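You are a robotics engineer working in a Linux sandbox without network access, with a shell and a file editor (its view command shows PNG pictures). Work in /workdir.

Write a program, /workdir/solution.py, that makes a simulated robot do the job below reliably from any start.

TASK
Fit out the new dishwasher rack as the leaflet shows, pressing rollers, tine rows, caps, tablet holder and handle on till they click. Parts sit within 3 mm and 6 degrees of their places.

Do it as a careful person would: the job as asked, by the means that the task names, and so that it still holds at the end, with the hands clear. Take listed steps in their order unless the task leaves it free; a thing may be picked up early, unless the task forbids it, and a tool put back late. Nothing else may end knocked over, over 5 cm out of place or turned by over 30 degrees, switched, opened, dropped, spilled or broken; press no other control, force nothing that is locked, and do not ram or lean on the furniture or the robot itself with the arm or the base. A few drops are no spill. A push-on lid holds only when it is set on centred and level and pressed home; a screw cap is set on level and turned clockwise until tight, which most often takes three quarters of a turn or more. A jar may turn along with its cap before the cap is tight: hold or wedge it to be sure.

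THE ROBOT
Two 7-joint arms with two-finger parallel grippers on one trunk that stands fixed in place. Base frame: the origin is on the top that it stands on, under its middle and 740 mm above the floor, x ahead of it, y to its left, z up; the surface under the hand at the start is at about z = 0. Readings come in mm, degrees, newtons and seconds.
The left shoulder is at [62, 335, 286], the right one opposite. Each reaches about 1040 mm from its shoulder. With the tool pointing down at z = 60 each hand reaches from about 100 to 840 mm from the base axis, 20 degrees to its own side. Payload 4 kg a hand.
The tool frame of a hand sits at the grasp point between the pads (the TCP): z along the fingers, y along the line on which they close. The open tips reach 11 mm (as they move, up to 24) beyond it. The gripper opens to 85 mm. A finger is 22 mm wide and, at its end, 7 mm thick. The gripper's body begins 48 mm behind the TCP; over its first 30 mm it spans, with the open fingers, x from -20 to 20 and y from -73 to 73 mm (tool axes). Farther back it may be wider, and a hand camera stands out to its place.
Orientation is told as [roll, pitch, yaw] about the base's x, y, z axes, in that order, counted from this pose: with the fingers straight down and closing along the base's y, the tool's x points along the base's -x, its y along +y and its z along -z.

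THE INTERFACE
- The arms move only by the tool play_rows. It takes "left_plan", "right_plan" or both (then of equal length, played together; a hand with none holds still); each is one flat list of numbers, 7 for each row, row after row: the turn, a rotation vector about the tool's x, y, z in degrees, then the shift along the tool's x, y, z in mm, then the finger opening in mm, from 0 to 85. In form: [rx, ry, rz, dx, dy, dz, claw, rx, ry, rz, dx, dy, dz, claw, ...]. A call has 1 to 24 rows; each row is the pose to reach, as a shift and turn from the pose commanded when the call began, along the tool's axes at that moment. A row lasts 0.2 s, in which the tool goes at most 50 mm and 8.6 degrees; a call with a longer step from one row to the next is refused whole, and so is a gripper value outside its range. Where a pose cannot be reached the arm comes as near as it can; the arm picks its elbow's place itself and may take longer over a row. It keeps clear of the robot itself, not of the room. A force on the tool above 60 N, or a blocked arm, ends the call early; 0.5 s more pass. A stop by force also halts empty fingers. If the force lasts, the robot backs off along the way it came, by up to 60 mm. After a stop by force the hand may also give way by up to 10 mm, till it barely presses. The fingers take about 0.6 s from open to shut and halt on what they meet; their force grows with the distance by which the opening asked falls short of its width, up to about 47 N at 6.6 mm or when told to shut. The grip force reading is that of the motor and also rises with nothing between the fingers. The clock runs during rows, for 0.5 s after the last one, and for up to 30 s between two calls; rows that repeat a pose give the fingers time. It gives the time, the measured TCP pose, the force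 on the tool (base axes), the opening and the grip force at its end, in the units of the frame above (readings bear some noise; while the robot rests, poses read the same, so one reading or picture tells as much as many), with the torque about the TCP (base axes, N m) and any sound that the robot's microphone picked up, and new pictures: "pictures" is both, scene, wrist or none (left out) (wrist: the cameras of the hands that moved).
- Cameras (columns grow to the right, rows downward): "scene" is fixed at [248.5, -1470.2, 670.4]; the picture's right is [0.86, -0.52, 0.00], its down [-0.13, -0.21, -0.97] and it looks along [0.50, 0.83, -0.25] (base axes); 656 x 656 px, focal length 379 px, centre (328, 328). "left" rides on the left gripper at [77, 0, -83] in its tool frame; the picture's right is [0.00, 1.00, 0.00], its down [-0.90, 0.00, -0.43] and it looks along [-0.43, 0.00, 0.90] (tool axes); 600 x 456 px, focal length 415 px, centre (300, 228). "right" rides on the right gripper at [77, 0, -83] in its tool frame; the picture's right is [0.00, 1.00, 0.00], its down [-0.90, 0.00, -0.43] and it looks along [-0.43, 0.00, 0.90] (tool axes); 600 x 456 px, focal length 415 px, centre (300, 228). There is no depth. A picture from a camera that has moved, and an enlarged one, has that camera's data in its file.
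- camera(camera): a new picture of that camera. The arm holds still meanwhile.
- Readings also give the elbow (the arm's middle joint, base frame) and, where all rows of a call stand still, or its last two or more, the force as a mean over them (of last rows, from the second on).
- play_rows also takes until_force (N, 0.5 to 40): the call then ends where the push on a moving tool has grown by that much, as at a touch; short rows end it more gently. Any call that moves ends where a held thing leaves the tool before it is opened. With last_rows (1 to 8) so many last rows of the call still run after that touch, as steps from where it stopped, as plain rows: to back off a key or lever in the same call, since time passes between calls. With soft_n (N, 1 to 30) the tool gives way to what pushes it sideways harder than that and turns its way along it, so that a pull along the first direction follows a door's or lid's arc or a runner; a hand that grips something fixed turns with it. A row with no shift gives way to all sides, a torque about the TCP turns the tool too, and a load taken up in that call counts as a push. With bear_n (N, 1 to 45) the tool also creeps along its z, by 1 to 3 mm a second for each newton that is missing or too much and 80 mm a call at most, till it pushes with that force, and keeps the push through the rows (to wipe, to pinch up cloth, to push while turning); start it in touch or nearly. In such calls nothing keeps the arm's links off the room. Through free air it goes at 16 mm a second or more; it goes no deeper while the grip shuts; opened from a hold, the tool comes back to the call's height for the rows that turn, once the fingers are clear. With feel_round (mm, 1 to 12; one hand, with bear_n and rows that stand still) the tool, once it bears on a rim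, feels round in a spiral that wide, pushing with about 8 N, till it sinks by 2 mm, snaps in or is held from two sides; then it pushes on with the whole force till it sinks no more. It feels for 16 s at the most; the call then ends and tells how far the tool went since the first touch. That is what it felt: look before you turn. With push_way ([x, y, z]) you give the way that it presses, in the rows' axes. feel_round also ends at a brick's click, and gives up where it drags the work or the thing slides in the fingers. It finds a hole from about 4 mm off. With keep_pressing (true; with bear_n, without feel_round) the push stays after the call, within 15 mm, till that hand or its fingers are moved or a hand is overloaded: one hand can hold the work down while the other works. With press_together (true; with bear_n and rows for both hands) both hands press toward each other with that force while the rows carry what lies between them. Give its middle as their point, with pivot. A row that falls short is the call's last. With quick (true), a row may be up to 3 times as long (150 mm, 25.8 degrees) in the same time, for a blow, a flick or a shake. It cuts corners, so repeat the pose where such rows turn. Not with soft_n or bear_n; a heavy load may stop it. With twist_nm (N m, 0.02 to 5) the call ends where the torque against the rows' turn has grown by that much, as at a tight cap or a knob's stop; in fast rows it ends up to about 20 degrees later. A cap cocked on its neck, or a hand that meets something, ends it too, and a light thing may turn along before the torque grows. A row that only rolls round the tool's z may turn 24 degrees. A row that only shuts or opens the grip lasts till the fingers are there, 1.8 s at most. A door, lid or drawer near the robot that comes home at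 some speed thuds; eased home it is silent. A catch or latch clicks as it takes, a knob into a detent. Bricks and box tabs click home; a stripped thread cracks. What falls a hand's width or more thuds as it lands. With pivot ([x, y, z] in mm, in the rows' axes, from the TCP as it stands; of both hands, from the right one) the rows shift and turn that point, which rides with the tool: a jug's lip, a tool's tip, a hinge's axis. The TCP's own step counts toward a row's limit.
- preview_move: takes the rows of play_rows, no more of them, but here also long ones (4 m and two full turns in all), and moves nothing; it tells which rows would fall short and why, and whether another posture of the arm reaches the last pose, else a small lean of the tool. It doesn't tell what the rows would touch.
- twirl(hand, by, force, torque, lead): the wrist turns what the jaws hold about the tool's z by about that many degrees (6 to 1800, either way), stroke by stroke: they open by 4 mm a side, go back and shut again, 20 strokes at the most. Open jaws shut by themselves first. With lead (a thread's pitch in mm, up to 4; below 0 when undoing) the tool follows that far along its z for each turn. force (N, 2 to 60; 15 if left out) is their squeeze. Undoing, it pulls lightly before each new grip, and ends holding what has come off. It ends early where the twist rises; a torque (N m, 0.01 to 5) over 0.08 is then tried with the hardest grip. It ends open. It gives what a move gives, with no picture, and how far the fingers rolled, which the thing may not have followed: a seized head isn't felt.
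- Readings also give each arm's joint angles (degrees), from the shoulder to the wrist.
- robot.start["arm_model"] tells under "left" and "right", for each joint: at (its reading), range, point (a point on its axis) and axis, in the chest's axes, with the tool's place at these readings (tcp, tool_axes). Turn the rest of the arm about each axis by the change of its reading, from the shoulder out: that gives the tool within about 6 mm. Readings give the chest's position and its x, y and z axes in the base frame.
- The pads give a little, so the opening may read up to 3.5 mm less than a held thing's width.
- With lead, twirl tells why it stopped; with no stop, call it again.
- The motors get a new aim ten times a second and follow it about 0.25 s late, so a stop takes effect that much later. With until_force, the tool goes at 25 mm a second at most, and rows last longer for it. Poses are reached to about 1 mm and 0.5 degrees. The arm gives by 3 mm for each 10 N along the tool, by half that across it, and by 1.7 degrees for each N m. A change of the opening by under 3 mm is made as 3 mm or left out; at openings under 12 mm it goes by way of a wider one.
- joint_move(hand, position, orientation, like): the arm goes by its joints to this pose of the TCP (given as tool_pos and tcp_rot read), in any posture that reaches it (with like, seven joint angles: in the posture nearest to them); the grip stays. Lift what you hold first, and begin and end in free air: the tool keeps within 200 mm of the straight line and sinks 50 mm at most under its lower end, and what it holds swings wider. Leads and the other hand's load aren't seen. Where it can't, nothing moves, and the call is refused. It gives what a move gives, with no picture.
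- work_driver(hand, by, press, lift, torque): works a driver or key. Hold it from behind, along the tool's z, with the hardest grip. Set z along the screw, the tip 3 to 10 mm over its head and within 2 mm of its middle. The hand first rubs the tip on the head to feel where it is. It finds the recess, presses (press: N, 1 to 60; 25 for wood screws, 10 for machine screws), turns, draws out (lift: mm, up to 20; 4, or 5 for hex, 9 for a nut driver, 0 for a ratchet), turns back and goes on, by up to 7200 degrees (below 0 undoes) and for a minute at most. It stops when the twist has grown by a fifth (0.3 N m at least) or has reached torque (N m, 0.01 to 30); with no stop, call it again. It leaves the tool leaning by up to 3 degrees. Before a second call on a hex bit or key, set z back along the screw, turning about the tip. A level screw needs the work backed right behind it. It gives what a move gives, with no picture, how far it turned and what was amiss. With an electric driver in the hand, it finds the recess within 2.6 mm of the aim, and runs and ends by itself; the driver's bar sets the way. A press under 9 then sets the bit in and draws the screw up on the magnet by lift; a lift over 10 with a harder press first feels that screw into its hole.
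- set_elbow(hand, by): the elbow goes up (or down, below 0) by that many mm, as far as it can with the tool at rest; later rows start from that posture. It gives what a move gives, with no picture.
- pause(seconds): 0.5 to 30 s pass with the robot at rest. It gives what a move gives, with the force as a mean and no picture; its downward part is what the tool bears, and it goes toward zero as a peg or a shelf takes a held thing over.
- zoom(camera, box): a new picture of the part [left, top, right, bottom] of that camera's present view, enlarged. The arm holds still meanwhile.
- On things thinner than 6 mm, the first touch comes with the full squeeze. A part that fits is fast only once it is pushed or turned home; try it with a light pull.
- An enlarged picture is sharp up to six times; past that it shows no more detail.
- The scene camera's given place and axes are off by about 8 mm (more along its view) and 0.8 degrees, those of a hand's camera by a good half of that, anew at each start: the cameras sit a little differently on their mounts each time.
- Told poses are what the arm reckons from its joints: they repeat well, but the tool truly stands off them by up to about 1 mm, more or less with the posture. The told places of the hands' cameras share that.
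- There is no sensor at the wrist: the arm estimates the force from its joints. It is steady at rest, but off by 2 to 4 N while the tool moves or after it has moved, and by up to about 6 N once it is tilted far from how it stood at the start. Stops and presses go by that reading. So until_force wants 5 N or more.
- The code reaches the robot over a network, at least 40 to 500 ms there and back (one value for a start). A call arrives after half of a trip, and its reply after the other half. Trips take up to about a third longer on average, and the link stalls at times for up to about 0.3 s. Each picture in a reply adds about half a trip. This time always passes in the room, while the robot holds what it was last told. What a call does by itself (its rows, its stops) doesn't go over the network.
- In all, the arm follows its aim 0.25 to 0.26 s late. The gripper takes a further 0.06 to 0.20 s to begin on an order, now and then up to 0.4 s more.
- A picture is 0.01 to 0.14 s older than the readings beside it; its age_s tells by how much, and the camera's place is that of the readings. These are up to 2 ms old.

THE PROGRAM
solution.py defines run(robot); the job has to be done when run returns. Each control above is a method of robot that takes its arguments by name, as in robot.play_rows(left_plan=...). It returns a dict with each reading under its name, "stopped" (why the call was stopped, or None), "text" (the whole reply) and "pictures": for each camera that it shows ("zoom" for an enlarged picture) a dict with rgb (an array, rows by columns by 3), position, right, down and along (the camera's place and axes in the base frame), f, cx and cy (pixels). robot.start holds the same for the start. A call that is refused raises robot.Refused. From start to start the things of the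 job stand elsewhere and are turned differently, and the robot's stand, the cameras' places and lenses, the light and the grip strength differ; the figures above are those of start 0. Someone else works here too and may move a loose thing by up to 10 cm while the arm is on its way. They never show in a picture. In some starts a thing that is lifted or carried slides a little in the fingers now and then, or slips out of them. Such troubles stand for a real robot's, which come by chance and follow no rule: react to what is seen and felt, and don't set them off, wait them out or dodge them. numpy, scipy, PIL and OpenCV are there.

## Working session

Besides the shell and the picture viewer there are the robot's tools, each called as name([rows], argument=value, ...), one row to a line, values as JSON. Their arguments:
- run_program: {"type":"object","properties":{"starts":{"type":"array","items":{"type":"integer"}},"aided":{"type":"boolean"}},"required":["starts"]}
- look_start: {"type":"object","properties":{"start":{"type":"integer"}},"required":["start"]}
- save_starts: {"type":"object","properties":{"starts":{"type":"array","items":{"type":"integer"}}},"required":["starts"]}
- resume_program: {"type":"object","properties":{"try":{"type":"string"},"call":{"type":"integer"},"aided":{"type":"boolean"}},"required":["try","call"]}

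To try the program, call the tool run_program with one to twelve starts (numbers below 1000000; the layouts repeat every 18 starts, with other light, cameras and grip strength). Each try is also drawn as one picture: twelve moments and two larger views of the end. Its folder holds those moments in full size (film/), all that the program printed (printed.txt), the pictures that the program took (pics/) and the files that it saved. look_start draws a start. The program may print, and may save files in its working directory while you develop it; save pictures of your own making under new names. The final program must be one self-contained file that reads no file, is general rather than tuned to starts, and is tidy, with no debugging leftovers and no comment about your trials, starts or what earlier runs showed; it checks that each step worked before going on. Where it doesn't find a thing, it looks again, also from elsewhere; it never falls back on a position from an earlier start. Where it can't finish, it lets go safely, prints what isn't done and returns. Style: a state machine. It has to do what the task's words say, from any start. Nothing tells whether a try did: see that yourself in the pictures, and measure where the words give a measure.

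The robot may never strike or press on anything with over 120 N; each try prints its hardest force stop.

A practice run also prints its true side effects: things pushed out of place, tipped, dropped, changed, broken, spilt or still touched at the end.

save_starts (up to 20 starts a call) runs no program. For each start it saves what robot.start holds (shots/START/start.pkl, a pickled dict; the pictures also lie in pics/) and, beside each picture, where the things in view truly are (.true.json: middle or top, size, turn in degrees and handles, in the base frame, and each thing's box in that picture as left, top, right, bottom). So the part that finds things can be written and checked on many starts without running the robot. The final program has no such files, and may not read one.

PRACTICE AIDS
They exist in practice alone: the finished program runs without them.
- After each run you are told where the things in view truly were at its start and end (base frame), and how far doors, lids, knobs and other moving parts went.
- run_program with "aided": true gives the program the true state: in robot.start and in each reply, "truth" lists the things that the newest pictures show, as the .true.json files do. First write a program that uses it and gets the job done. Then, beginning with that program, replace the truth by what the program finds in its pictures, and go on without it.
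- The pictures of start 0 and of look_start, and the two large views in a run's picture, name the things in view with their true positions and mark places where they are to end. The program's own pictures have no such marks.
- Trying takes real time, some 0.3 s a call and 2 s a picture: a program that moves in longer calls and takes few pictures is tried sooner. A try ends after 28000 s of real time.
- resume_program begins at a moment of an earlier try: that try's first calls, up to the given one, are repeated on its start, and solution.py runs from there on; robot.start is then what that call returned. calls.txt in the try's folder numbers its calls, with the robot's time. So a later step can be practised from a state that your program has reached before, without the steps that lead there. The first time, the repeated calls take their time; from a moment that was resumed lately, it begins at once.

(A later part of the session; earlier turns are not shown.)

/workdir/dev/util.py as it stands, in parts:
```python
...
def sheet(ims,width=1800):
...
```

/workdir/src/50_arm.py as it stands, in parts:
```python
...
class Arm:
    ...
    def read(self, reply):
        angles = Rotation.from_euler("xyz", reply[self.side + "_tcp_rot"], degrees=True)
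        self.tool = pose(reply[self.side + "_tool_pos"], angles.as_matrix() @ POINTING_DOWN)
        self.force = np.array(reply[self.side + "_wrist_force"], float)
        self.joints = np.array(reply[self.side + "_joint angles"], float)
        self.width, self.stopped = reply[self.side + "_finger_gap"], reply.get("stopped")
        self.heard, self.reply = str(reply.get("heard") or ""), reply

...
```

run_program(starts=[1,2,3,4,5,6,7,8,9,10,11,12], aided=true)

```text
start 1: the program ran to its end; ended at 35 s after 17 calls; force stops 0; side effects: none; picture: runs/012_start1/film.png
truly, at the start (base frame, mm): wire rack frame middle [493.0, 372.0, 44.0], turned 45.0 degrees; cutlery holder middle [663.0, 529.0, 35.0], turned 45.0 degrees; cutlery divider middle [723.0, 588.0, 45.0], turned 45.0 degrees; tine row middle [371.0, -11.0, 30.0], turned 45.0 degrees; tine row middle [334.0, 26.0, 30.0], turned 45.0 degrees; tine row middle [298.0, 63.0, 30.0], turned 45.0 degrees; tine row middle [273.0, 97.0, 12.0], turned -142.0 degrees; rack handle middle [122.0, 189.0, 9.0], turned 59.0 degrees; roller clip middle [764.0, 410.0, 21.0], turned 45.0 degrees; roller clip middle [803.0, 449.0, 21.0], turned 45.0 degrees; roller clip middle [841.0, 488.0, 21.0], turned 45.0 degrees; roller clip middle [962.0, 540.0, 9.0], turned 46.0 degrees; prong cap middle [443.0, 117.0, 11.0], turned 162.0 degrees; prong cap middle [350.0, 241.0, 7.0], turned 29.0 degrees; prong cap middle [420.0, 84.0, 11.0], turned -109.0 degrees; prong cap middle [340.0, 196.0, 11.0], turned 39.0 degrees
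truly, at the end (base frame, mm): wire rack frame middle [493.0, 372.0, 44.0], turned 45.0 degrees; cutlery holder middle [663.0, 529.0, 35.0], turned 45.0 degrees; cutlery divider middle [723.0, 588.0, 45.0], turned 45.0 degrees; tine row middle [371.0, -11.0, 30.0], turned 45.0 degrees; tine row middle [334.0, 26.0, 30.0], turned 45.0 degrees; tine row middle [298.0, 63.0, 30.0], turned 45.0 degrees; tine row middle [273.0, 97.0, 12.0], turned -142.0 degrees; rack handle middle [122.0, 189.0, 9.0], turned 59.0 degrees; roller clip middle [764.0, 410.0, 21.0], turned 45.0 degrees; roller clip middle [803.0, 449.0, 21.0], turned 45.0 degrees; roller clip middle [841.0, 488.0, 21.0], turned 45.0 degrees; roller clip middle [962.0, 540.0, 9.0], turned 46.0 degrees; prong cap middle [252.0, 203.0, 11.0], turned 173.0 degrees; prong cap middle [443.0, 117.0, 11.0], turned 162.0 degrees; prong cap middle [350.0, 241.0, 7.0], turned 29.0 degrees; prong cap middle [420.0, 84.0, 11.0], turned -109.0 degrees

start 2: the program ran to its end; ended at 42 s after 18 calls; force stops 0; side effects: none; picture: runs/012_start2/film.png
truly, at the start (base frame, mm): wire rack frame middle [485.0, 359.0, 44.0], turned 44.0 degrees; cutlery holder middle [663.0, 529.0, 35.0], turned 45.0 degrees; cutlery divider middle [723.0, 588.0, 45.0], turned 45.0 degrees; tine row middle [364.0, -16.0, 30.0], turned 42.0 degrees; tine row middle [329.0, 23.0, 30.0], turned 42.0 degrees; tine row middle [295.0, 61.0, 30.0], turned 42.0 degrees; tine row middle [260.0, 100.0, 30.0], turned 42.0 degrees; rack handle middle [199.0, 131.0, 15.0], turned 42.0 degrees; roller clip middle [764.0, 410.0, 21.0], turned 45.0 degrees; roller clip middle [803.0, 449.0, 21.0], turned 45.0 degrees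; roller clip middle [841.0, 488.0, 21.0], turned 45.0 degrees; roller clip middle [925.0, 597.0, 9.0], turned -96.0 degrees; prong cap middle [446.0, 64.0, 14.0], turned 42.0 degrees; prong cap middle [445.0, 106.0, 11.0], turned -60.0 degrees; prong cap middle [409.0, 147.0, 11.0], turned -63.0 degrees; prong cap middle [366.0, 151.0, 11.0], turned -99.0 degrees
truly, at the end (base frame, mm): wire rack frame middle [485.0, 359.0, 44.0], turned 44.0 degrees; cutlery holder middle [663.0, 529.0, 35.0], turned 45.0 degrees; cutlery divider middle [723.0, 588.0, 45.0], turned 45.0 degrees; tine row middle [364.0, -16.0, 30.0], turned 42.0 degrees; tine row middle [329.0, 23.0, 30.0], turned 42.0 degrees; tine row middle [295.0, 61.0, 30.0], turned 42.0 degrees; tine row middle [260.0, 100.0, 30.0], turned 42.0 degrees; rack handle middle [199.0, 131.0, 15.0], turned 42.0 degrees; roller clip middle [764.0, 410.0, 21.0], turned 45.0 degrees; roller clip middle [803.0, 449.0, 21.0], turned 45.0 degrees; roller clip middle [841.0, 488.0, 21.0], turned 45.0 degrees; roller clip middle [925.0, 597.0, 9.0], turned -96.0 degrees; prong cap middle [446.0, 64.0, 14.0], turned 42.0 degrees; prong cap middle [445.0, 106.0, 11.0], turned -60.0 degrees; prong cap middle [409.0, 147.0, 11.0], turned -63.0 degrees; prong cap middle [266.0, 215.0, 11.0], turned -128.0 degrees

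start 3: the program ran to its end; ended at 40 s after 18 calls; force stops 0; side effects: none; picture: runs/012_start3/film.png
truly, at the start (base frame, mm): wire rack frame middle [463.0, 385.0, 44.0], turned 45.0 degrees; cutlery holder middle [663.0, 529.0, 35.0], turned 45.0 degrees; cutlery divider middle [722.0, 589.0, 45.0], turned 45.0 degrees; tine row middle [371.0, -10.0, 30.0], turned 45.0 degrees; tine row middle [334.0, 26.0, 30.0], turned 45.0 degrees; tine row middle [298.0, 63.0, 30.0], turned 45.0 degrees; tine row middle [261.0, 100.0, 30.0], turned 45.0 degrees; rack handle middle [198.0, 168.0, 13.0], turned 55.0 degrees; roller clip middle [764.0, 410.0, 21.0], turned 45.0 degrees; roller clip middle [802.0, 449.0, 21.0], turned 45.0 degrees; roller clip middle [841.0, 488.0, 21.0], turned 45.0 degrees; roller clip middle [800.0, 708.0, 9.0], turned -143.0 degrees; prong cap middle [451.0, 62.0, 11.0], turned -125.0 degrees; prong cap middle [445.0, 117.0, 11.0], turned -137.0 degrees; prong cap middle [342.0, 190.0, 11.0], turned 80.0 degrees; prong cap middle [281.0, 202.0, 11.0], turned 72.0 degrees
truly, at the end (base frame, mm): wire rack frame middle [463.0, 385.0, 44.0], turned 45.0 degrees; cutlery holder middle [663.0, 529.0, 35.0], turned 45.0 degrees; cutlery divider middle [722.0, 589.0, 45.0], turned 45.0 degrees; tine row middle [371.0, -10.0, 30.0], turned 45.0 degrees; tine row middle [334.0, 26.0, 30.0], turned 45.0 degrees; tine row middle [298.0, 63.0, 30.0], turned 45.0 degrees; tine row middle [261.0, 100.0, 30.0], turned 45.0 degrees; rack handle middle [198.0, 168.0, 13.0], turned 55.0 degrees; roller clip middle [764.0, 410.0, 21.0], turned 45.0 degrees; roller clip middle [802.0, 449.0, 21.0], turned 45.0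 degrees; roller clip middle [841.0, 488.0, 21.0], turned 45.0 degrees; prong cap middle [451.0, 62.0, 11.0], turned -125.0 degrees; prong cap middle [445.0, 117.0, 11.0], turned -137.0 degrees; prong cap middle [342.0, 190.0, 11.0], turned 80.0 degrees; prong cap middle [281.0, 202.0, 11.0], turned 72.0 degrees; prong cap middle [420.0, 101.0, 11.0], turned -6.0 degrees

start 4: the program ran to its end; ended at 39 s after 17 calls; force stops 0; side effects: none; picture: runs/012_start4/film.png
truly, at the start (base frame, mm): wire rack frame middle [517.0, 381.0, 44.0], turned 126.0 degrees; cutlery holder middle [667.0, 516.0, 35.0], turned 45.0 degrees; cutlery divider middle [727.0, 575.0, 45.0], turned 45.0 degrees; tine row middle [371.0, -11.0, 30.0], turned 45.0 degrees; tine row middle [334.0, 26.0, 30.0], turned 45.0 degrees; tine row middle [298.0, 63.0, 30.0], turned 45.0 degrees; tine row middle [237.0, 124.0, 12.0], turned 108.0 degrees; rack handle middle [339.0, 293.0, 9.0], turned -43.0 degrees; roller clip middle [767.0, 397.0, 21.0], turned 45.0 degrees; roller clip middle [806.0, 436.0, 21.0], turned 45.0 degrees; roller clip middle [845.0, 475.0, 21.0], turned 45.0 degrees; roller clip middle [884.0, 513.0, 21.0], turned 45.0 degrees; prong cap middle [467.0, 95.0, 11.0], turned -48.0 degrees; prong cap middle [318.0, 185.0, 11.0], turned -108.0 degrees; prong cap middle [482.0, 72.0, 11.0], turned -144.0 degrees; prong cap middle [415.0, 140.0, 11.0], turned -11.0 degrees
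truly, at the end (base frame, mm): wire rack frame middle [517.0, 381.0, 44.0], turned 126.0 degrees; cutlery holder middle [667.0, 516.0, 35.0], turned 45.0 degrees; cutlery divider middle [727.0, 575.0, 45.0], turned 45.0 degrees; tine row middle [371.0, -11.0, 30.0], turned 45.0 degrees; tine row middle [334.0, 26.0, 30.0], turned 45.0 degrees; tine row middle [298.0, 63.0, 30.0], turned 45.0 degrees; tine row middle [237.0, 124.0, 12.0], turned 108.0 degrees; rack handle middle [339.0, 293.0, 9.0], turned -43.0 degrees; roller clip middle [767.0, 397.0, 21.0], turned 45.0 degrees; roller clip middle [806.0, 436.0, 21.0], turned 45.0 degrees; roller clip middle [845.0, 475.0, 21.0], turned 45.0 degrees; roller clip middle [884.0, 513.0, 21.0], turned 45.0 degrees; prong cap middle [467.0, 95.0, 11.0], turned -48.0 degrees; prong cap middle [318.0, 185.0, 11.0], turned -108.0 degrees; prong cap middle [482.0, 72.0, 11.0], turned -144.0 degrees; prong cap middle [415.0, 140.0, 11.0], turned -11.0 degrees

start 5: the program ran to its end; ended at 36 s after 17 calls; force stops 0; side effects: none; picture: runs/012_start5/film.png
truly, at the start (base frame, mm): wire rack frame middle [499.0, 370.0, 44.0], turned -60.0 degrees; cutlery holder middle [650.0, 544.0, 35.0], turned 43.0 degrees; cutlery divider middle [711.0, 602.0, 45.0], turned 43.0 degrees; tine row middle [371.0, -10.0, 30.0], turned 45.0 degrees; tine row middle [334.0, 26.0, 30.0], turned 45.0 degrees; tine row middle [298.0, 63.0, 30.0], turned 45.0 degrees; tine row middle [230.0, 134.0, 13.0], turned 170.0 degrees; rack handle middle [143.0, 198.0, 9.0], turned -133.0 degrees; roller clip middle [747.0, 422.0, 21.0], turned 43.0 degrees; roller clip middle [787.0, 460.0, 21.0], turned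 43.0 degrees; roller clip middle [827.0, 498.0, 21.0], turned 43.0 degrees; roller clip middle [896.0, 538.0, 13.0], turned -150.0 degrees; prong cap middle [385.0, 180.0, 11.0], turned 134.0 degrees; prong cap middle [474.0, 134.0, 7.0], turned -41.0 degrees; prong cap middle [424.0, 79.0, 11.0], turned -17.0 degrees; prong cap middle [312.0, 219.0, 11.0], turned 50.0 degrees
truly, at the end (base frame, mm): wire rack frame middle [499.0, 370.0, 44.0], turned -60.0 degrees; cutlery holder middle [650.0, 544.0, 35.0], turned 43.0 degrees; cutlery divider middle [711.0, 602.0, 45.0], turned 43.0 degrees; tine row middle [371.0, -10.0, 30.0], turned 45.0 degrees; tine row middle [334.0, 26.0, 30.0], turned 45.0 degrees; tine row middle [298.0, 63.0, 30.0], turned 45.0 degrees; tine row middle [230.0, 134.0, 13.0], turned 170.0 degrees; rack handle middle [143.0, 198.0, 9.0], turned -133.0 degrees; roller clip middle [747.0, 422.0, 21.0], turned 43.0 degrees; roller clip middle [787.0, 460.0, 21.0], turned 43.0 degrees; roller clip middle [827.0, 498.0, 21.0], turned 43.0 degrees; roller clip middle [896.0, 538.0, 13.0], turned -150.0 degrees; prong cap middle [385.0, 180.0, 11.0], turned 134.0 degrees; prong cap middle [474.0, 134.0, 7.0], turned -41.0 degrees; prong cap middle [424.0, 79.0, 11.0], turned -17.0 degrees; prong cap middle [312.0, 219.0, 11.0], turned 50.0 degrees

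start 6: the program ran to its end; ended at 45 s after 18 calls; force stops 0; side effects: none; picture: runs/012_start6/film.png
truly, at the start (base frame, mm): wire rack frame middle [483.0, 328.0, 44.0], turned 123.0 degrees; cutlery holder middle [640.0, 540.0, 35.0], turned 46.0 degrees; cutlery divider middle [699.0, 600.0, 45.0], turned 46.0 degrees; tine row middle [365.0, 1.0, 30.0], turned 46.0 degrees; tine row middle [328.0, 37.0, 30.0], turned 46.0 degrees; tine row middle [290.0, 73.0, 30.0], turned 46.0 degrees; tine row middle [252.0, 109.0, 30.0], turned 46.0 degrees; rack handle middle [133.0, 210.0, 9.0], turned 6.0 degrees; roller clip middle [741.0, 422.0, 21.0], turned 46.0 degrees; roller clip middle [780.0, 462.0, 21.0], turned 46.0 degrees; roller clip middle [819.0, 501.0, 21.0], turned 46.0 degrees; roller clip middle [790.0, 586.0, 13.0], turned -60.0 degrees; prong cap middle [381.0, 172.0, 11.0], turned -96.0 degrees; prong cap middle [437.0, 65.0, 11.0], turned -19.0 degrees; prong cap middle [406.0, 108.0, 11.0], turned 28.0 degrees; prong cap middle [270.0, 255.0, 11.0], turned -50.0 degrees
truly, at the end (base frame, mm): wire rack frame middle [483.0, 328.0, 44.0], turned 123.0 degrees; cutlery holder middle [640.0, 540.0, 35.0], turned 46.0 degrees; cutlery divider middle [699.0, 600.0, 45.0], turned 46.0 degrees; tine row middle [365.0, 1.0, 30.0], turned 46.0 degrees; tine row middle [328.0, 37.0, 30.0], turned 46.0 degrees; tine row middle [290.0, 73.0, 30.0], turned 46.0 degrees; tine row middle [252.0, 109.0, 30.0], turned 46.0 degrees; rack handle middle [133.0, 210.0, 9.0], turned 6.0 degrees; roller clip middle [741.0, 422.0, 21.0], turned 46.0 degrees; roller clip middle [780.0, 462.0, 21.0], turned 46.0 degrees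; roller clip middle [819.0, 501.0, 21.0], turned 46.0 degrees; roller clip middle [790.0, 586.0, 13.0], turned -60.0 degrees; prong cap middle [381.0, 172.0, 11.0], turned -96.0 degrees; prong cap middle [437.0, 65.0, 11.0], turned -19.0 degrees; prong cap middle [406.0, 108.0, 11.0], turned 28.0 degrees; prong cap middle [270.0, 255.0, 11.0], turned -50.0 degrees

start 7: the program ran to its end; ended at 43 s after 18 calls; force stops 0; side effects: none; picture: runs/012_start7/film.png
truly, at the start (base frame, mm): wire rack frame middle [459.0, 400.0, 44.0], turned 41.0 degrees; cutlery holder middle [663.0, 529.0, 35.0], turned 45.0 degrees; cutlery divider middle [723.0, 588.0, 45.0], turned 45.0 degrees; tine row middle [371.0, -11.0, 30.0], turned 45.0 degrees; tine row middle [334.0, 26.0, 30.0], turned 45.0 degrees; tine row middle [298.0, 63.0, 30.0], turned 45.0 degrees; tine row middle [261.0, 100.0, 30.0], turned 45.0 degrees; rack handle middle [198.0, 127.0, 15.0], turned 45.0 degrees; roller clip middle [764.0, 410.0, 21.0], turned 45.0 degrees; roller clip middle [803.0, 449.0, 21.0], turned 45.0 degrees; roller clip middle [841.0, 488.0, 21.0], turned 45.0 degrees; roller clip middle [965.0, 544.0, 9.0], turned 60.0 degrees; prong cap middle [460.0, 95.0, 11.0], turned 168.0 degrees; prong cap middle [423.0, 133.0, 11.0], turned -93.0 degrees; prong cap middle [451.0, 57.0, 11.0], turned -160.0 degrees; tablet holder middle [718.0, 680.0, 18.0], turned 161.0 degrees
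truly, at the end (base frame, mm): wire rack frame middle [459.0, 400.0, 44.0], turned 41.0 degrees; cutlery holder middle [663.0, 529.0, 35.0], turned 45.0 degrees; cutlery divider middle [723.0, 588.0, 45.0], turned 45.0 degrees; tine row middle [371.0, -11.0, 30.0], turned 45.0 degrees; tine row middle [334.0, 26.0, 30.0], turned 45.0 degrees; tine row middle [298.0, 63.0, 30.0], turned 45.0 degrees; tine row middle [261.0, 100.0, 30.0], turned 45.0 degrees; rack handle middle [198.0, 127.0, 15.0], turned 45.0 degrees; roller clip middle [764.0, 410.0, 21.0], turned 45.0 degrees; roller clip middle [803.0, 449.0, 21.0], turned 45.0 degrees; roller clip middle [841.0, 488.0, 21.0], turned 45.0 degrees; roller clip middle [965.0, 544.0, 9.0], turned 60.0 degrees; prong cap middle [423.0, 133.0, 11.0], turned -93.0 degrees; prong cap middle [272.0, 173.0, 11.0], turned -123.0 degrees; prong cap middle [297.0, 298.0, 7.0], turned 46.0 degrees; prong cap middle [243.0, 193.0, 11.0], turned 43.0 degrees

start 8: the program ran to its end; ended at 44 s after 18 calls; force stops 0; side effects: none; picture: runs/012_start8/film.png
truly, at the start (base frame, mm): wire rack frame middle [529.0, 311.0, 44.0], turned 124.0 degrees; cutlery holder middle [630.0, 514.0, 35.0], turned 49.0 degrees; cutlery divider middle [685.0, 577.0, 45.0], turned 49.0 degrees; tine row middle [366.0, 1.0, 30.0], turned 49.0 degrees; tine row middle [327.0, 35.0, 30.0], turned 49.0 degrees; tine row middle [287.0, 69.0, 30.0], turned 49.0 degrees; tine row middle [248.0, 103.0, 30.0], turned 49.0 degrees; rack handle middle [224.0, 138.0, 13.0], turned -119.0 degrees; roller clip middle [738.0, 402.0, 21.0], turned 49.0 degrees; roller clip middle [774.0, 443.0, 21.0], turned 49.0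 degrees; roller clip middle [810.0, 485.0, 21.0], turned 49.0 degrees; roller clip middle [805.0, 707.0, 9.0], turned -109.0 degrees; prong cap middle [455.0, 107.0, 11.0], turned 151.0 degrees; prong cap middle [277.0, 189.0, 11.0], turned -106.0 degrees; prong cap middle [373.0, 175.0, 11.0], turned 6.0 degrees; prong cap middle [290.0, 232.0, 11.0], turned -61.0 degrees
truly, at the end (base frame, mm): wire rack frame middle [529.0, 311.0, 44.0], turned 124.0 degrees; cutlery holder middle [630.0, 514.0, 35.0], turned 49.0 degrees; cutlery divider middle [685.0, 577.0, 45.0], turned 49.0 degrees; tine row middle [366.0, 1.0, 30.0], turned 49.0 degrees; tine row middle [327.0, 35.0, 30.0], turned 49.0 degrees; tine row middle [287.0, 69.0, 30.0], turned 49.0 degrees; tine row middle [248.0, 103.0, 30.0], turned 49.0 degrees; rack handle middle [224.0, 138.0, 13.0], turned -119.0 degrees; roller clip middle [738.0, 402.0, 21.0], turned 49.0 degrees; roller clip middle [774.0, 443.0, 21.0], turned 49.0 degrees; roller clip middle [810.0, 485.0, 21.0], turned 49.0 degrees; roller clip middle [805.0, 707.0, 9.0], turned -109.0 degrees; prong cap middle [455.0, 107.0, 11.0], turned 151.0 degrees; prong cap middle [277.0, 189.0, 11.0], turned -106.0 degrees; prong cap middle [373.0, 175.0, 11.0], turned 6.0 degrees; prong cap middle [290.0, 232.0, 11.0], turned -61.0 degrees

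start 9: the program ran to its end; ended at 38 s after 17 calls; force stops 0; side effects: none; picture: runs/012_start9/film.png
truly, at the start (base frame, mm): wire rack frame middle [452.0, 397.0, 44.0], turned 38.0 degrees; cutlery holder middle [663.0, 529.0, 35.0], turned 45.0 degrees; cutlery divider middle [722.0, 589.0, 45.0], turned 45.0 degrees; tine row middle [371.0, -10.0, 30.0], turned 45.0 degrees; tine row middle [334.0, 26.0, 30.0], turned 45.0 degrees; tine row middle [298.0, 63.0, 30.0], turned 45.0 degrees; tine row middle [261.0, 100.0, 30.0], turned 45.0 degrees; rack handle middle [198.0, 127.0, 15.0], turned 45.0 degrees; roller clip middle [764.0, 410.0, 21.0], turned 45.0 degrees; roller clip middle [802.0, 449.0, 21.0], turned 45.0 degrees; roller clip middle [841.0, 488.0, 21.0], turned 45.0 degrees; roller clip middle [908.0, 501.0, 13.0], turned 108.0 degrees; prong cap middle [450.0, 143.0, 7.0], turned 122.0 degrees; prong cap middle [277.0, 176.0, 11.0], turned 78.0 degrees; prong cap middle [378.0, 145.0, 14.0], turned 45.0 degrees; prong cap middle [397.0, 109.0, 11.0], turned -62.0 degrees
truly, at the end (base frame, mm): wire rack frame middle [452.0, 397.0, 44.0], turned 38.0 degrees; cutlery holder middle [663.0, 529.0, 35.0], turned 45.0 degrees; cutlery divider middle [722.0, 589.0, 45.0], turned 45.0 degrees; tine row middle [371.0, -10.0, 30.0], turned 45.0 degrees; tine row middle [334.0, 26.0, 30.0], turned 45.0 degrees; tine row middle [298.0, 63.0, 30.0], turned 45.0 degrees; tine row middle [261.0, 100.0, 30.0], turned 45.0 degrees; rack handle middle [198.0, 127.0, 15.0], turned 45.0 degrees; roller clip middle [764.0, 410.0, 21.0], turned 45.0 degrees; roller clip middle [802.0, 449.0, 21.0], turned 45.0 degrees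; roller clip middle [841.0, 488.0, 21.0], turned 45.0 degrees; roller clip middle [908.0, 501.0, 13.0], turned 108.0 degrees; prong cap middle [450.0, 143.0, 7.0], turned 122.0 degrees; prong cap middle [277.0, 176.0, 11.0], turned 78.0 degrees; prong cap middle [378.0, 145.0, 14.0], turned 45.0 degrees; prong cap middle [397.0, 109.0, 11.0], turned -62.0 degrees

start 10: the program ran to its end; ended at 41 s after 18 calls; force stops 0; side effects: none; picture: runs/012_start10/film.png
truly, at the start (base frame, mm): wire rack frame middle [501.0, 337.0, 44.0], turned 49.0 degrees; cutlery holder middle [657.0, 528.0, 35.0], turned 46.0 degrees; cutlery divider middle [715.0, 589.0, 45.0], turned 46.0 degrees; tine row middle [371.0, -10.0, 30.0], turned 45.0 degrees; tine row middle [334.0, 26.0, 30.0], turned 45.0 degrees; tine row middle [298.0, 63.0, 30.0], turned 45.0 degrees; tine row middle [261.0, 100.0, 30.0], turned 45.0 degrees; rack handle middle [198.0, 127.0, 15.0], turned 45.0 degrees; roller clip middle [759.0, 411.0, 21.0], turned 46.0 degrees; roller clip middle [797.0, 451.0, 21.0], turned 46.0 degrees; roller clip middle [836.0, 490.0, 21.0], turned 46.0 degrees; roller clip middle [921.0, 595.0, 9.0], turned -102.0 degrees; prong cap middle [374.0, 141.0, 11.0], turned -139.0 degrees; prong cap middle [302.0, 196.0, 11.0], turned -101.0 degrees; prong cap middle [342.0, 154.0, 11.0], turned -31.0 degrees; prong cap middle [319.0, 240.0, 11.0], turned -154.0 degrees
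truly, at the end (base frame, mm): wire rack frame middle [501.0, 337.0, 44.0], turned 49.0 degrees; cutlery holder middle [657.0, 528.0, 35.0], turned 46.0 degrees; cutlery divider middle [715.0, 589.0, 45.0], turned 46.0 degrees; tine row middle [371.0, -10.0, 30.0], turned 45.0 degrees; tine row middle [334.0, 26.0, 30.0], turned 45.0 degrees; tine row middle [298.0, 63.0, 30.0], turned 45.0 degrees; tine row middle [261.0, 100.0, 30.0], turned 45.0 degrees; rack handle middle [198.0, 127.0, 15.0], turned 45.0 degrees; roller clip middle [759.0, 411.0, 21.0], turned 46.0 degrees; roller clip middle [797.0, 451.0, 21.0], turned 46.0 degrees; roller clip middle [836.0, 490.0, 21.0], turned 46.0 degrees; roller clip middle [921.0, 595.0, 9.0], turned -102.0 degrees; prong cap middle [374.0, 141.0, 11.0], turned -139.0 degrees; prong cap middle [302.0, 196.0, 11.0], turned -101.0 degrees; prong cap middle [342.0, 154.0, 11.0], turned -31.0 degrees; prong cap middle [210.0, 186.0, 11.0], turned -100.0 degrees

start 11: the program ran to its end; ended at 41 s after 18 calls; force stops 0; side effects: none; picture: runs/012_start11/film.png
truly, at the start (base frame, mm): wire rack frame middle [535.0, 329.0, 44.0], turned 142.0 degrees; cutlery holder middle [645.0, 532.0, 35.0], turned 40.0 degrees; cutlery divider middle [710.0, 585.0, 45.0], turned 40.0 degrees; tine row middle [371.0, -10.0, 30.0], turned 45.0 degrees; tine row middle [334.0, 26.0, 30.0], turned 45.0 degrees; tine row middle [298.0, 63.0, 30.0], turned 45.0 degrees; tine row middle [261.0, 100.0, 30.0], turned 45.0 degrees; rack handle middle [324.0, 297.0, 9.0], turned -25.0 degrees; roller clip middle [734.0, 404.0, 21.0], turned 40.0 degrees; roller clip middle [776.0, 439.0, 21.0], turned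 40.0 degrees; roller clip middle [818.0, 474.0, 21.0], turned 40.0 degrees; roller clip middle [989.0, 564.0, 9.0], turned -176.0 degrees; prong cap middle [421.0, 131.0, 11.0], turned -81.0 degrees; prong cap middle [414.0, 110.0, 14.0], turned 45.0 degrees; prong cap middle [490.0, 71.0, 11.0], turned 142.0 degrees; prong cap middle [451.0, 111.0, 11.0], turned -140.0 degrees
truly, at the end (base frame, mm): wire rack frame middle [535.0, 329.0, 44.0], turned 142.0 degrees; cutlery holder middle [645.0, 532.0, 35.0], turned 40.0 degrees; cutlery divider middle [710.0, 585.0, 45.0], turned 40.0 degrees; tine row middle [371.0, -10.0, 30.0], turned 45.0 degrees; tine row middle [334.0, 26.0, 30.0], turned 45.0 degrees; tine row middle [298.0, 63.0, 30.0], turned 45.0 degrees; tine row middle [261.0, 100.0, 30.0], turned 45.0 degrees; rack handle middle [324.0, 297.0, 9.0], turned -25.0 degrees; roller clip middle [734.0, 404.0, 21.0], turned 40.0 degrees; roller clip middle [776.0, 439.0, 21.0], turned 40.0 degrees; roller clip middle [818.0, 474.0, 21.0], turned 40.0 degrees; roller clip middle [989.0, 564.0, 9.0], turned -176.0 degrees; prong cap middle [421.0, 131.0, 11.0], turned -81.0 degrees; prong cap middle [414.0, 110.0, 14.0], turned 45.0 degrees; prong cap middle [267.0, 235.0, 11.0], turned -91.0 degrees; prong cap middle [490.0, 71.0, 11.0], turned 142.0 degrees

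start 12: the program ran to its end; ended at 41 s after 18 calls; force stops 0; side effects: none; picture: runs/012_start12/film.png
truly, at the start (base frame, mm): wire rack frame middle [530.0, 338.0, 44.0], turned 115.0 degrees; cutlery holder middle [663.0, 529.0, 35.0], turned 45.0 degrees; cutlery divider middle [722.0, 589.0, 45.0], turned 45.0 degrees; tine row middle [391.0, -19.0, 30.0], turned 47.0 degrees; tine row middle [353.0, 17.0, 30.0], turned 47.0 degrees; tine row middle [119.0, 173.0, 9.0], turned 40.0 degrees; tine row middle [319.0, 59.0, 12.0], turned -144.0 degrees; rack handle middle [245.0, 114.0, 13.0], turned 42.0 degrees; roller clip middle [764.0, 410.0, 21.0], turned 45.0 degrees; roller clip middle [802.0, 449.0, 21.0], turned 45.0 degrees; roller clip middle [841.0, 488.0, 21.0], turned 45.0 degrees; roller clip middle [901.0, 558.0, 21.0], turned 120.0 degrees; prong cap middle [483.0, 93.0, 11.0], turned -50.0 degrees; prong cap middle [415.0, 132.0, 11.0], turned 108.0 degrees; prong cap middle [279.0, 304.0, 7.0], turned -116.0 degrees; prong cap middle [373.0, 134.0, 11.0], turned 0.0 degrees
truly, at the end (base frame, mm): wire rack frame middle [530.0, 338.0, 44.0], turned 115.0 degrees; cutlery holder middle [663.0, 529.0, 35.0], turned 45.0 degrees; cutlery divider middle [722.0, 589.0, 45.0], turned 45.0 degrees; tine row middle [391.0, -19.0, 30.0], turned 47.0 degrees; tine row middle [353.0, 17.0, 30.0], turned 47.0 degrees; tine row middle [119.0, 173.0, 9.0], turned 40.0 degrees; tine row middle [319.0, 59.0, 12.0], turned -144.0 degrees; rack handle middle [245.0, 114.0, 13.0], turned 42.0 degrees; roller clip middle [764.0, 410.0, 21.0], turned 45.0 degrees; roller clip middle [802.0, 449.0, 21.0], turned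 45.0 degrees; roller clip middle [841.0, 488.0, 21.0], turned 45.0 degrees; roller clip middle [901.0, 558.0, 21.0], turned 120.0 degrees; prong cap middle [483.0, 93.0, 11.0], turned -50.0 degrees; prong cap middle [415.0, 132.0, 11.0], turned 108.0 degrees; prong cap middle [279.0, 304.0, 7.0], turned -116.0 degrees; prong cap middle [373.0, 134.0, 11.0], turned 0.0 degrees
```

run_program(starts=[13,14,15,16,17], aided=true)

```text
start 13: the program ran to its end; ended at 44 s after 17 calls; force stops 0; side effects: none; picture: runs/013_start13/film.png
truly, at the start (base frame, mm): wire rack frame middle [503.0, 353.0, 44.0], turned 45.0 degrees; cutlery holder middle [652.0, 539.0, 35.0], turned 45.0 degrees; cutlery divider middle [712.0, 598.0, 45.0], turned 45.0 degrees; tine row middle [371.0, -10.0, 30.0], turned 45.0 degrees; tine row middle [334.0, 26.0, 30.0], turned 45.0 degrees; tine row middle [298.0, 63.0, 30.0], turned 45.0 degrees; tine row middle [265.0, 117.0, 12.0], turned 39.0 degrees; rack handle middle [129.0, 220.0, 9.0], turned -154.0 degrees; roller clip middle [752.0, 420.0, 21.0], turned 45.0 degrees; roller clip middle [791.0, 459.0, 21.0], turned 45.0 degrees; roller clip middle [830.0, 497.0, 21.0], turned 45.0 degrees; roller clip middle [767.0, 708.0, 21.0], turned -11.0 degrees; prong cap middle [473.0, 71.0, 11.0], turned 74.0 degrees; prong cap middle [283.0, 247.0, 11.0], turned 78.0 degrees; prong cap middle [474.0, 24.0, 7.0], turned -135.0 degrees; prong cap middle [437.0, 99.0, 11.0], turned -49.0 degrees
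truly, at the end (base frame, mm): wire rack frame middle [503.0, 353.0, 44.0], turned 45.0 degrees; cutlery holder middle [652.0, 539.0, 35.0], turned 45.0 degrees; cutlery divider middle [712.0, 598.0, 45.0], turned 45.0 degrees; tine row middle [371.0, -10.0, 30.0], turned 45.0 degrees; tine row middle [334.0, 26.0, 30.0], turned 45.0 degrees; tine row middle [298.0, 63.0, 30.0], turned 45.0 degrees; tine row middle [265.0, 117.0, 12.0], turned 39.0 degrees; rack handle middle [129.0, 220.0, 9.0], turned -154.0 degrees; roller clip middle [752.0, 420.0, 21.0], turned 45.0 degrees; roller clip middle [791.0, 459.0, 21.0], turned 45.0 degrees; roller clip middle [830.0, 497.0, 21.0], turned 45.0 degrees; roller clip middle [767.0, 708.0, 21.0], turned -11.0 degrees; prong cap middle [473.0, 71.0, 11.0], turned 74.0 degrees; prong cap middle [283.0, 247.0, 11.0], turned 78.0 degrees; prong cap middle [474.0, 24.0, 7.0], turned -135.0 degrees; prong cap middle [437.0, 99.0, 11.0], turned -49.0 degrees

start 14: the program ran to its end; ended at 46 s after 17 calls; force stops 0; side effects: none; picture: runs/013_start14/film.png
truly, at the start (base frame, mm): wire rack frame middle [469.0, 400.0, 44.0], turned 45.0 degrees; cutlery holder middle [663.0, 529.0, 35.0], turned 45.0 degrees; cutlery divider middle [722.0, 589.0, 45.0], turned 45.0 degrees; tine row middle [363.0, -4.0, 30.0], turned 46.0 degrees; tine row middle [325.0, 33.0, 30.0], turned 46.0 degrees; tine row middle [288.0, 69.0, 30.0], turned 46.0 degrees; tine row middle [228.0, 103.0, 12.0], turned -119.0 degrees; rack handle middle [187.0, 132.0, 15.0], turned 46.0 degrees; roller clip middle [764.0, 410.0, 21.0], turned 45.0 degrees; roller clip middle [802.0, 449.0, 21.0], turned 45.0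 degrees; roller clip middle [841.0, 488.0, 21.0], turned 45.0 degrees; prong cap middle [475.0, 85.0, 11.0], turned -66.0 degrees; prong cap middle [445.0, 51.0, 11.0], turned -118.0 degrees; prong cap middle [367.0, 152.0, 14.0], turned 46.0 degrees; prong cap middle [435.0, 90.0, 11.0], turned -58.0 degrees; prong cap middle [406.0, 198.0, 7.0], turned -36.0 degrees
truly, at the end (base frame, mm): wire rack frame middle [469.0, 400.0, 44.0], turned 45.0 degrees; cutlery holder middle [663.0, 529.0, 35.0], turned 45.0 degrees; cutlery divider middle [722.0, 589.0, 45.0], turned 45.0 degrees; tine row middle [363.0, -4.0, 30.0], turned 46.0 degrees; tine row middle [325.0, 33.0, 30.0], turned 46.0 degrees; tine row middle [288.0, 69.0, 30.0], turned 46.0 degrees; tine row middle [228.0, 103.0, 12.0], turned -119.0 degrees; rack handle middle [187.0, 132.0, 15.0], turned 46.0 degrees; roller clip middle [764.0, 410.0, 21.0], turned 45.0 degrees; roller clip middle [802.0, 449.0, 21.0], turned 45.0 degrees; roller clip middle [841.0, 488.0, 21.0], turned 45.0 degrees; prong cap middle [445.0, 51.0, 11.0], turned -118.0 degrees; prong cap middle [367.0, 152.0, 14.0], turned 46.0 degrees; prong cap middle [435.0, 90.0, 11.0], turned -58.0 degrees; prong cap middle [406.0, 198.0, 7.0], turned -36.0 degrees; prong cap middle [317.0, 232.0, 11.0], turned -35.0 degrees

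start 15: the program ran to its end; ended at 42 s after 17 calls; force stops 0; side effects: none; picture: runs/013_start15/film.png
truly, at the start (base frame, mm): wire rack frame middle [465.0, 382.0, 44.0], turned 52.0 degrees; cutlery holder middle [663.0, 529.0, 35.0], turned 45.0 degrees; cutlery divider middle [722.0, 589.0, 45.0], turned 45.0 degrees; tine row middle [371.0, -10.0, 30.0], turned 45.0 degrees; tine row middle [334.0, 26.0, 30.0], turned 45.0 degrees; tine row middle [298.0, 63.0, 30.0], turned 45.0 degrees; tine row middle [261.0, 100.0, 30.0], turned 45.0 degrees; rack handle middle [118.0, 202.0, 9.0], turned 150.0 degrees; roller clip middle [764.0, 410.0, 21.0], turned 45.0 degrees; roller clip middle [802.0, 449.0, 21.0], turned 45.0 degrees; roller clip middle [841.0, 488.0, 21.0], turned 45.0 degrees; roller clip middle [842.0, 686.0, 9.0], turned -144.0 degrees; prong cap middle [373.0, 185.0, 11.0], turned -136.0 degrees; prong cap middle [422.0, 12.0, 11.0], turned -172.0 degrees; prong cap middle [351.0, 160.0, 11.0], turned -42.0 degrees; prong cap middle [408.0, 123.0, 11.0], turned -151.0 degrees
truly, at the end (base frame, mm): wire rack frame middle [465.0, 382.0, 44.0], turned 52.0 degrees; cutlery holder middle [663.0, 529.0, 35.0], turned 45.0 degrees; cutlery divider middle [722.0, 589.0, 45.0], turned 45.0 degrees; tine row middle [371.0, -10.0, 30.0], turned 45.0 degrees; tine row middle [334.0, 26.0, 30.0], turned 45.0 degrees; tine row middle [298.0, 63.0, 30.0], turned 45.0 degrees; tine row middle [261.0, 100.0, 30.0], turned 45.0 degrees; rack handle middle [118.0, 202.0, 9.0], turned 150.0 degrees; roller clip middle [764.0, 410.0, 21.0], turned 45.0 degrees; roller clip middle [802.0, 449.0, 21.0], turned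 45.0 degrees; roller clip middle [841.0, 488.0, 21.0], turned 45.0 degrees; roller clip middle [842.0, 686.0, 9.0], turned -144.0 degrees; prong cap middle [373.0, 185.0, 11.0], turned -136.0 degrees; prong cap middle [422.0, 12.0, 11.0], turned -172.0 degrees; prong cap middle [248.0, 260.0, 7.0], turned 102.0 degrees; prong cap middle [351.0, 160.0, 11.0], turned -42.0 degrees

start 16: the program ran to its end; ended at 39 s after 18 calls; force stops 0; side effects: none; picture: runs/013_start16/film.png
truly, at the start (base frame, mm): wire rack frame middle [494.0, 360.0, 44.0], turned -134.0 degrees; cutlery holder middle [663.0, 529.0, 35.0], turned 45.0 degrees; cutlery divider middle [722.0, 589.0, 45.0], turned 45.0 degrees; tine row middle [371.0, -10.0, 30.0], turned 45.0 degrees; tine row middle [334.0, 26.0, 30.0], turned 45.0 degrees; tine row middle [298.0, 63.0, 30.0], turned 45.0 degrees; tine row middle [261.0, 100.0, 30.0], turned 45.0 degrees; rack handle middle [146.0, 204.0, 9.0], turned 12.0 degrees; roller clip middle [764.0, 410.0, 21.0], turned 45.0 degrees; roller clip middle [802.0, 449.0, 21.0], turned 45.0 degrees; roller clip middle [841.0, 488.0, 21.0], turned 45.0 degrees; roller clip middle [827.0, 690.0, 9.0], turned -146.0 degrees; prong cap middle [427.0, 83.0, 11.0], turned 108.0 degrees; prong cap middle [324.0, 230.0, 11.0], turned -101.0 degrees; prong cap middle [298.0, 187.0, 11.0], turned 118.0 degrees; prong cap middle [385.0, 208.0, 7.0], turned 128.0 degrees
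truly, at the end (base frame, mm): wire rack frame middle [494.0, 360.0, 44.0], turned -134.0 degrees; cutlery holder middle [663.0, 529.0, 35.0], turned 45.0 degrees; cutlery divider middle [722.0, 589.0, 45.0], turned 45.0 degrees; tine row middle [371.0, -10.0, 30.0], turned 45.0 degrees; tine row middle [334.0, 26.0, 30.0], turned 45.0 degrees; tine row middle [298.0, 63.0, 30.0], turned 45.0 degrees; tine row middle [261.0, 100.0, 30.0], turned 45.0 degrees; rack handle middle [146.0, 204.0, 9.0], turned 12.0 degrees; roller clip middle [764.0, 410.0, 21.0], turned 45.0 degrees; roller clip middle [802.0, 449.0, 21.0], turned 45.0 degrees; roller clip middle [841.0, 488.0, 21.0], turned 45.0 degrees; roller clip middle [827.0, 690.0, 9.0], turned -146.0 degrees; prong cap middle [427.0, 83.0, 11.0], turned 108.0 degrees; prong cap middle [217.0, 201.0, 11.0], turned -147.0 degrees; prong cap middle [324.0, 230.0, 11.0], turned -101.0 degrees; prong cap middle [298.0, 187.0, 11.0], turned 118.0 degrees

start 17: the program ran to its end; ended at 44 s after 18 calls; force stops 0; side effects: none; picture: runs/013_start17/film.png
truly, at the start (base frame, mm): wire rack frame middle [512.0, 335.0, 44.0], turned 124.0 degrees; cutlery holder middle [630.0, 536.0, 35.0], turned 43.0 degrees; cutlery divider middle [692.0, 593.0, 45.0], turned 43.0 degrees; tine row middle [371.0, -11.0, 30.0], turned 45.0 degrees; tine row middle [334.0, 26.0, 30.0], turned 45.0 degrees; tine row middle [294.0, 46.0, 12.0], turned -136.0 degrees; tine row middle [261.0, 100.0, 30.0], turned 45.0 degrees; rack handle middle [198.0, 127.0, 15.0], turned 45.0 degrees; roller clip middle [727.0, 414.0, 21.0], turned 43.0 degrees; roller clip middle [767.0, 452.0, 21.0], turned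 43.0 degrees; roller clip middle [807.0, 489.0, 21.0], turned 43.0 degrees; roller clip middle [766.0, 757.0, 9.0], turned 7.0 degrees; prong cap middle [338.0, 254.0, 7.0], turned 128.0 degrees; prong cap middle [327.0, 190.0, 11.0], turned -170.0 degrees; prong cap middle [291.0, 175.0, 11.0], turned 18.0 degrees; prong cap middle [421.0, 88.0, 11.0], turned 118.0 degrees
truly, at the end (base frame, mm): wire rack frame middle [512.0, 335.0, 44.0], turned 124.0 degrees; cutlery holder middle [630.0, 536.0, 35.0], turned 43.0 degrees; cutlery divider middle [692.0, 593.0, 45.0], turned 43.0 degrees; tine row middle [371.0, -11.0, 30.0], turned 45.0 degrees; tine row middle [334.0, 26.0, 30.0], turned 45.0 degrees; tine row middle [294.0, 46.0, 12.0], turned -136.0 degrees; tine row middle [261.0, 100.0, 30.0], turned 45.0 degrees; rack handle middle [198.0, 127.0, 15.0], turned 45.0 degrees; roller clip middle [727.0, 414.0, 21.0], turned 43.0 degrees; roller clip middle [767.0, 452.0, 21.0], turned 43.0 degrees; roller clip middle [807.0, 489.0, 21.0], turned 43.0 degrees; prong cap middle [338.0, 254.0, 7.0], turned 128.0 degrees; prong cap middle [327.0, 190.0, 11.0], turned -170.0 degrees; prong cap middle [263.0, 148.0, 11.0], turned -26.0 degrees; prong cap middle [291.0, 175.0, 11.0], turned 18.0 degrees; prong cap middle [245.0, 265.0, 7.0], turned -80.0 degrees
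```

```bash
cd /workdir && mkdir -p data && for d in runs/01[123]_start*; do s=${d##*start}; cp $d/survey.pkl data/survey$s.pkl; done; python3 -c "
import cv2,numpy as np
exec(open('dev/util.py').read())
A=[]
for s in range(18):
    m,P=pickle.load(open(f'data/survey{s}.pkl','rb'))
    A.append(np.vstack([P[0]['rgb'][60:330,100:520],P[3]['rgb'][50:380,100:520]])[...,::-1])
cv2.imwrite('/tmp/s.png',cv2.resize(sheet(A,420*6),None,fx=.78,fy=.78,interpolation=cv2.INTER_AREA))
"
```

```text
(no output)
```

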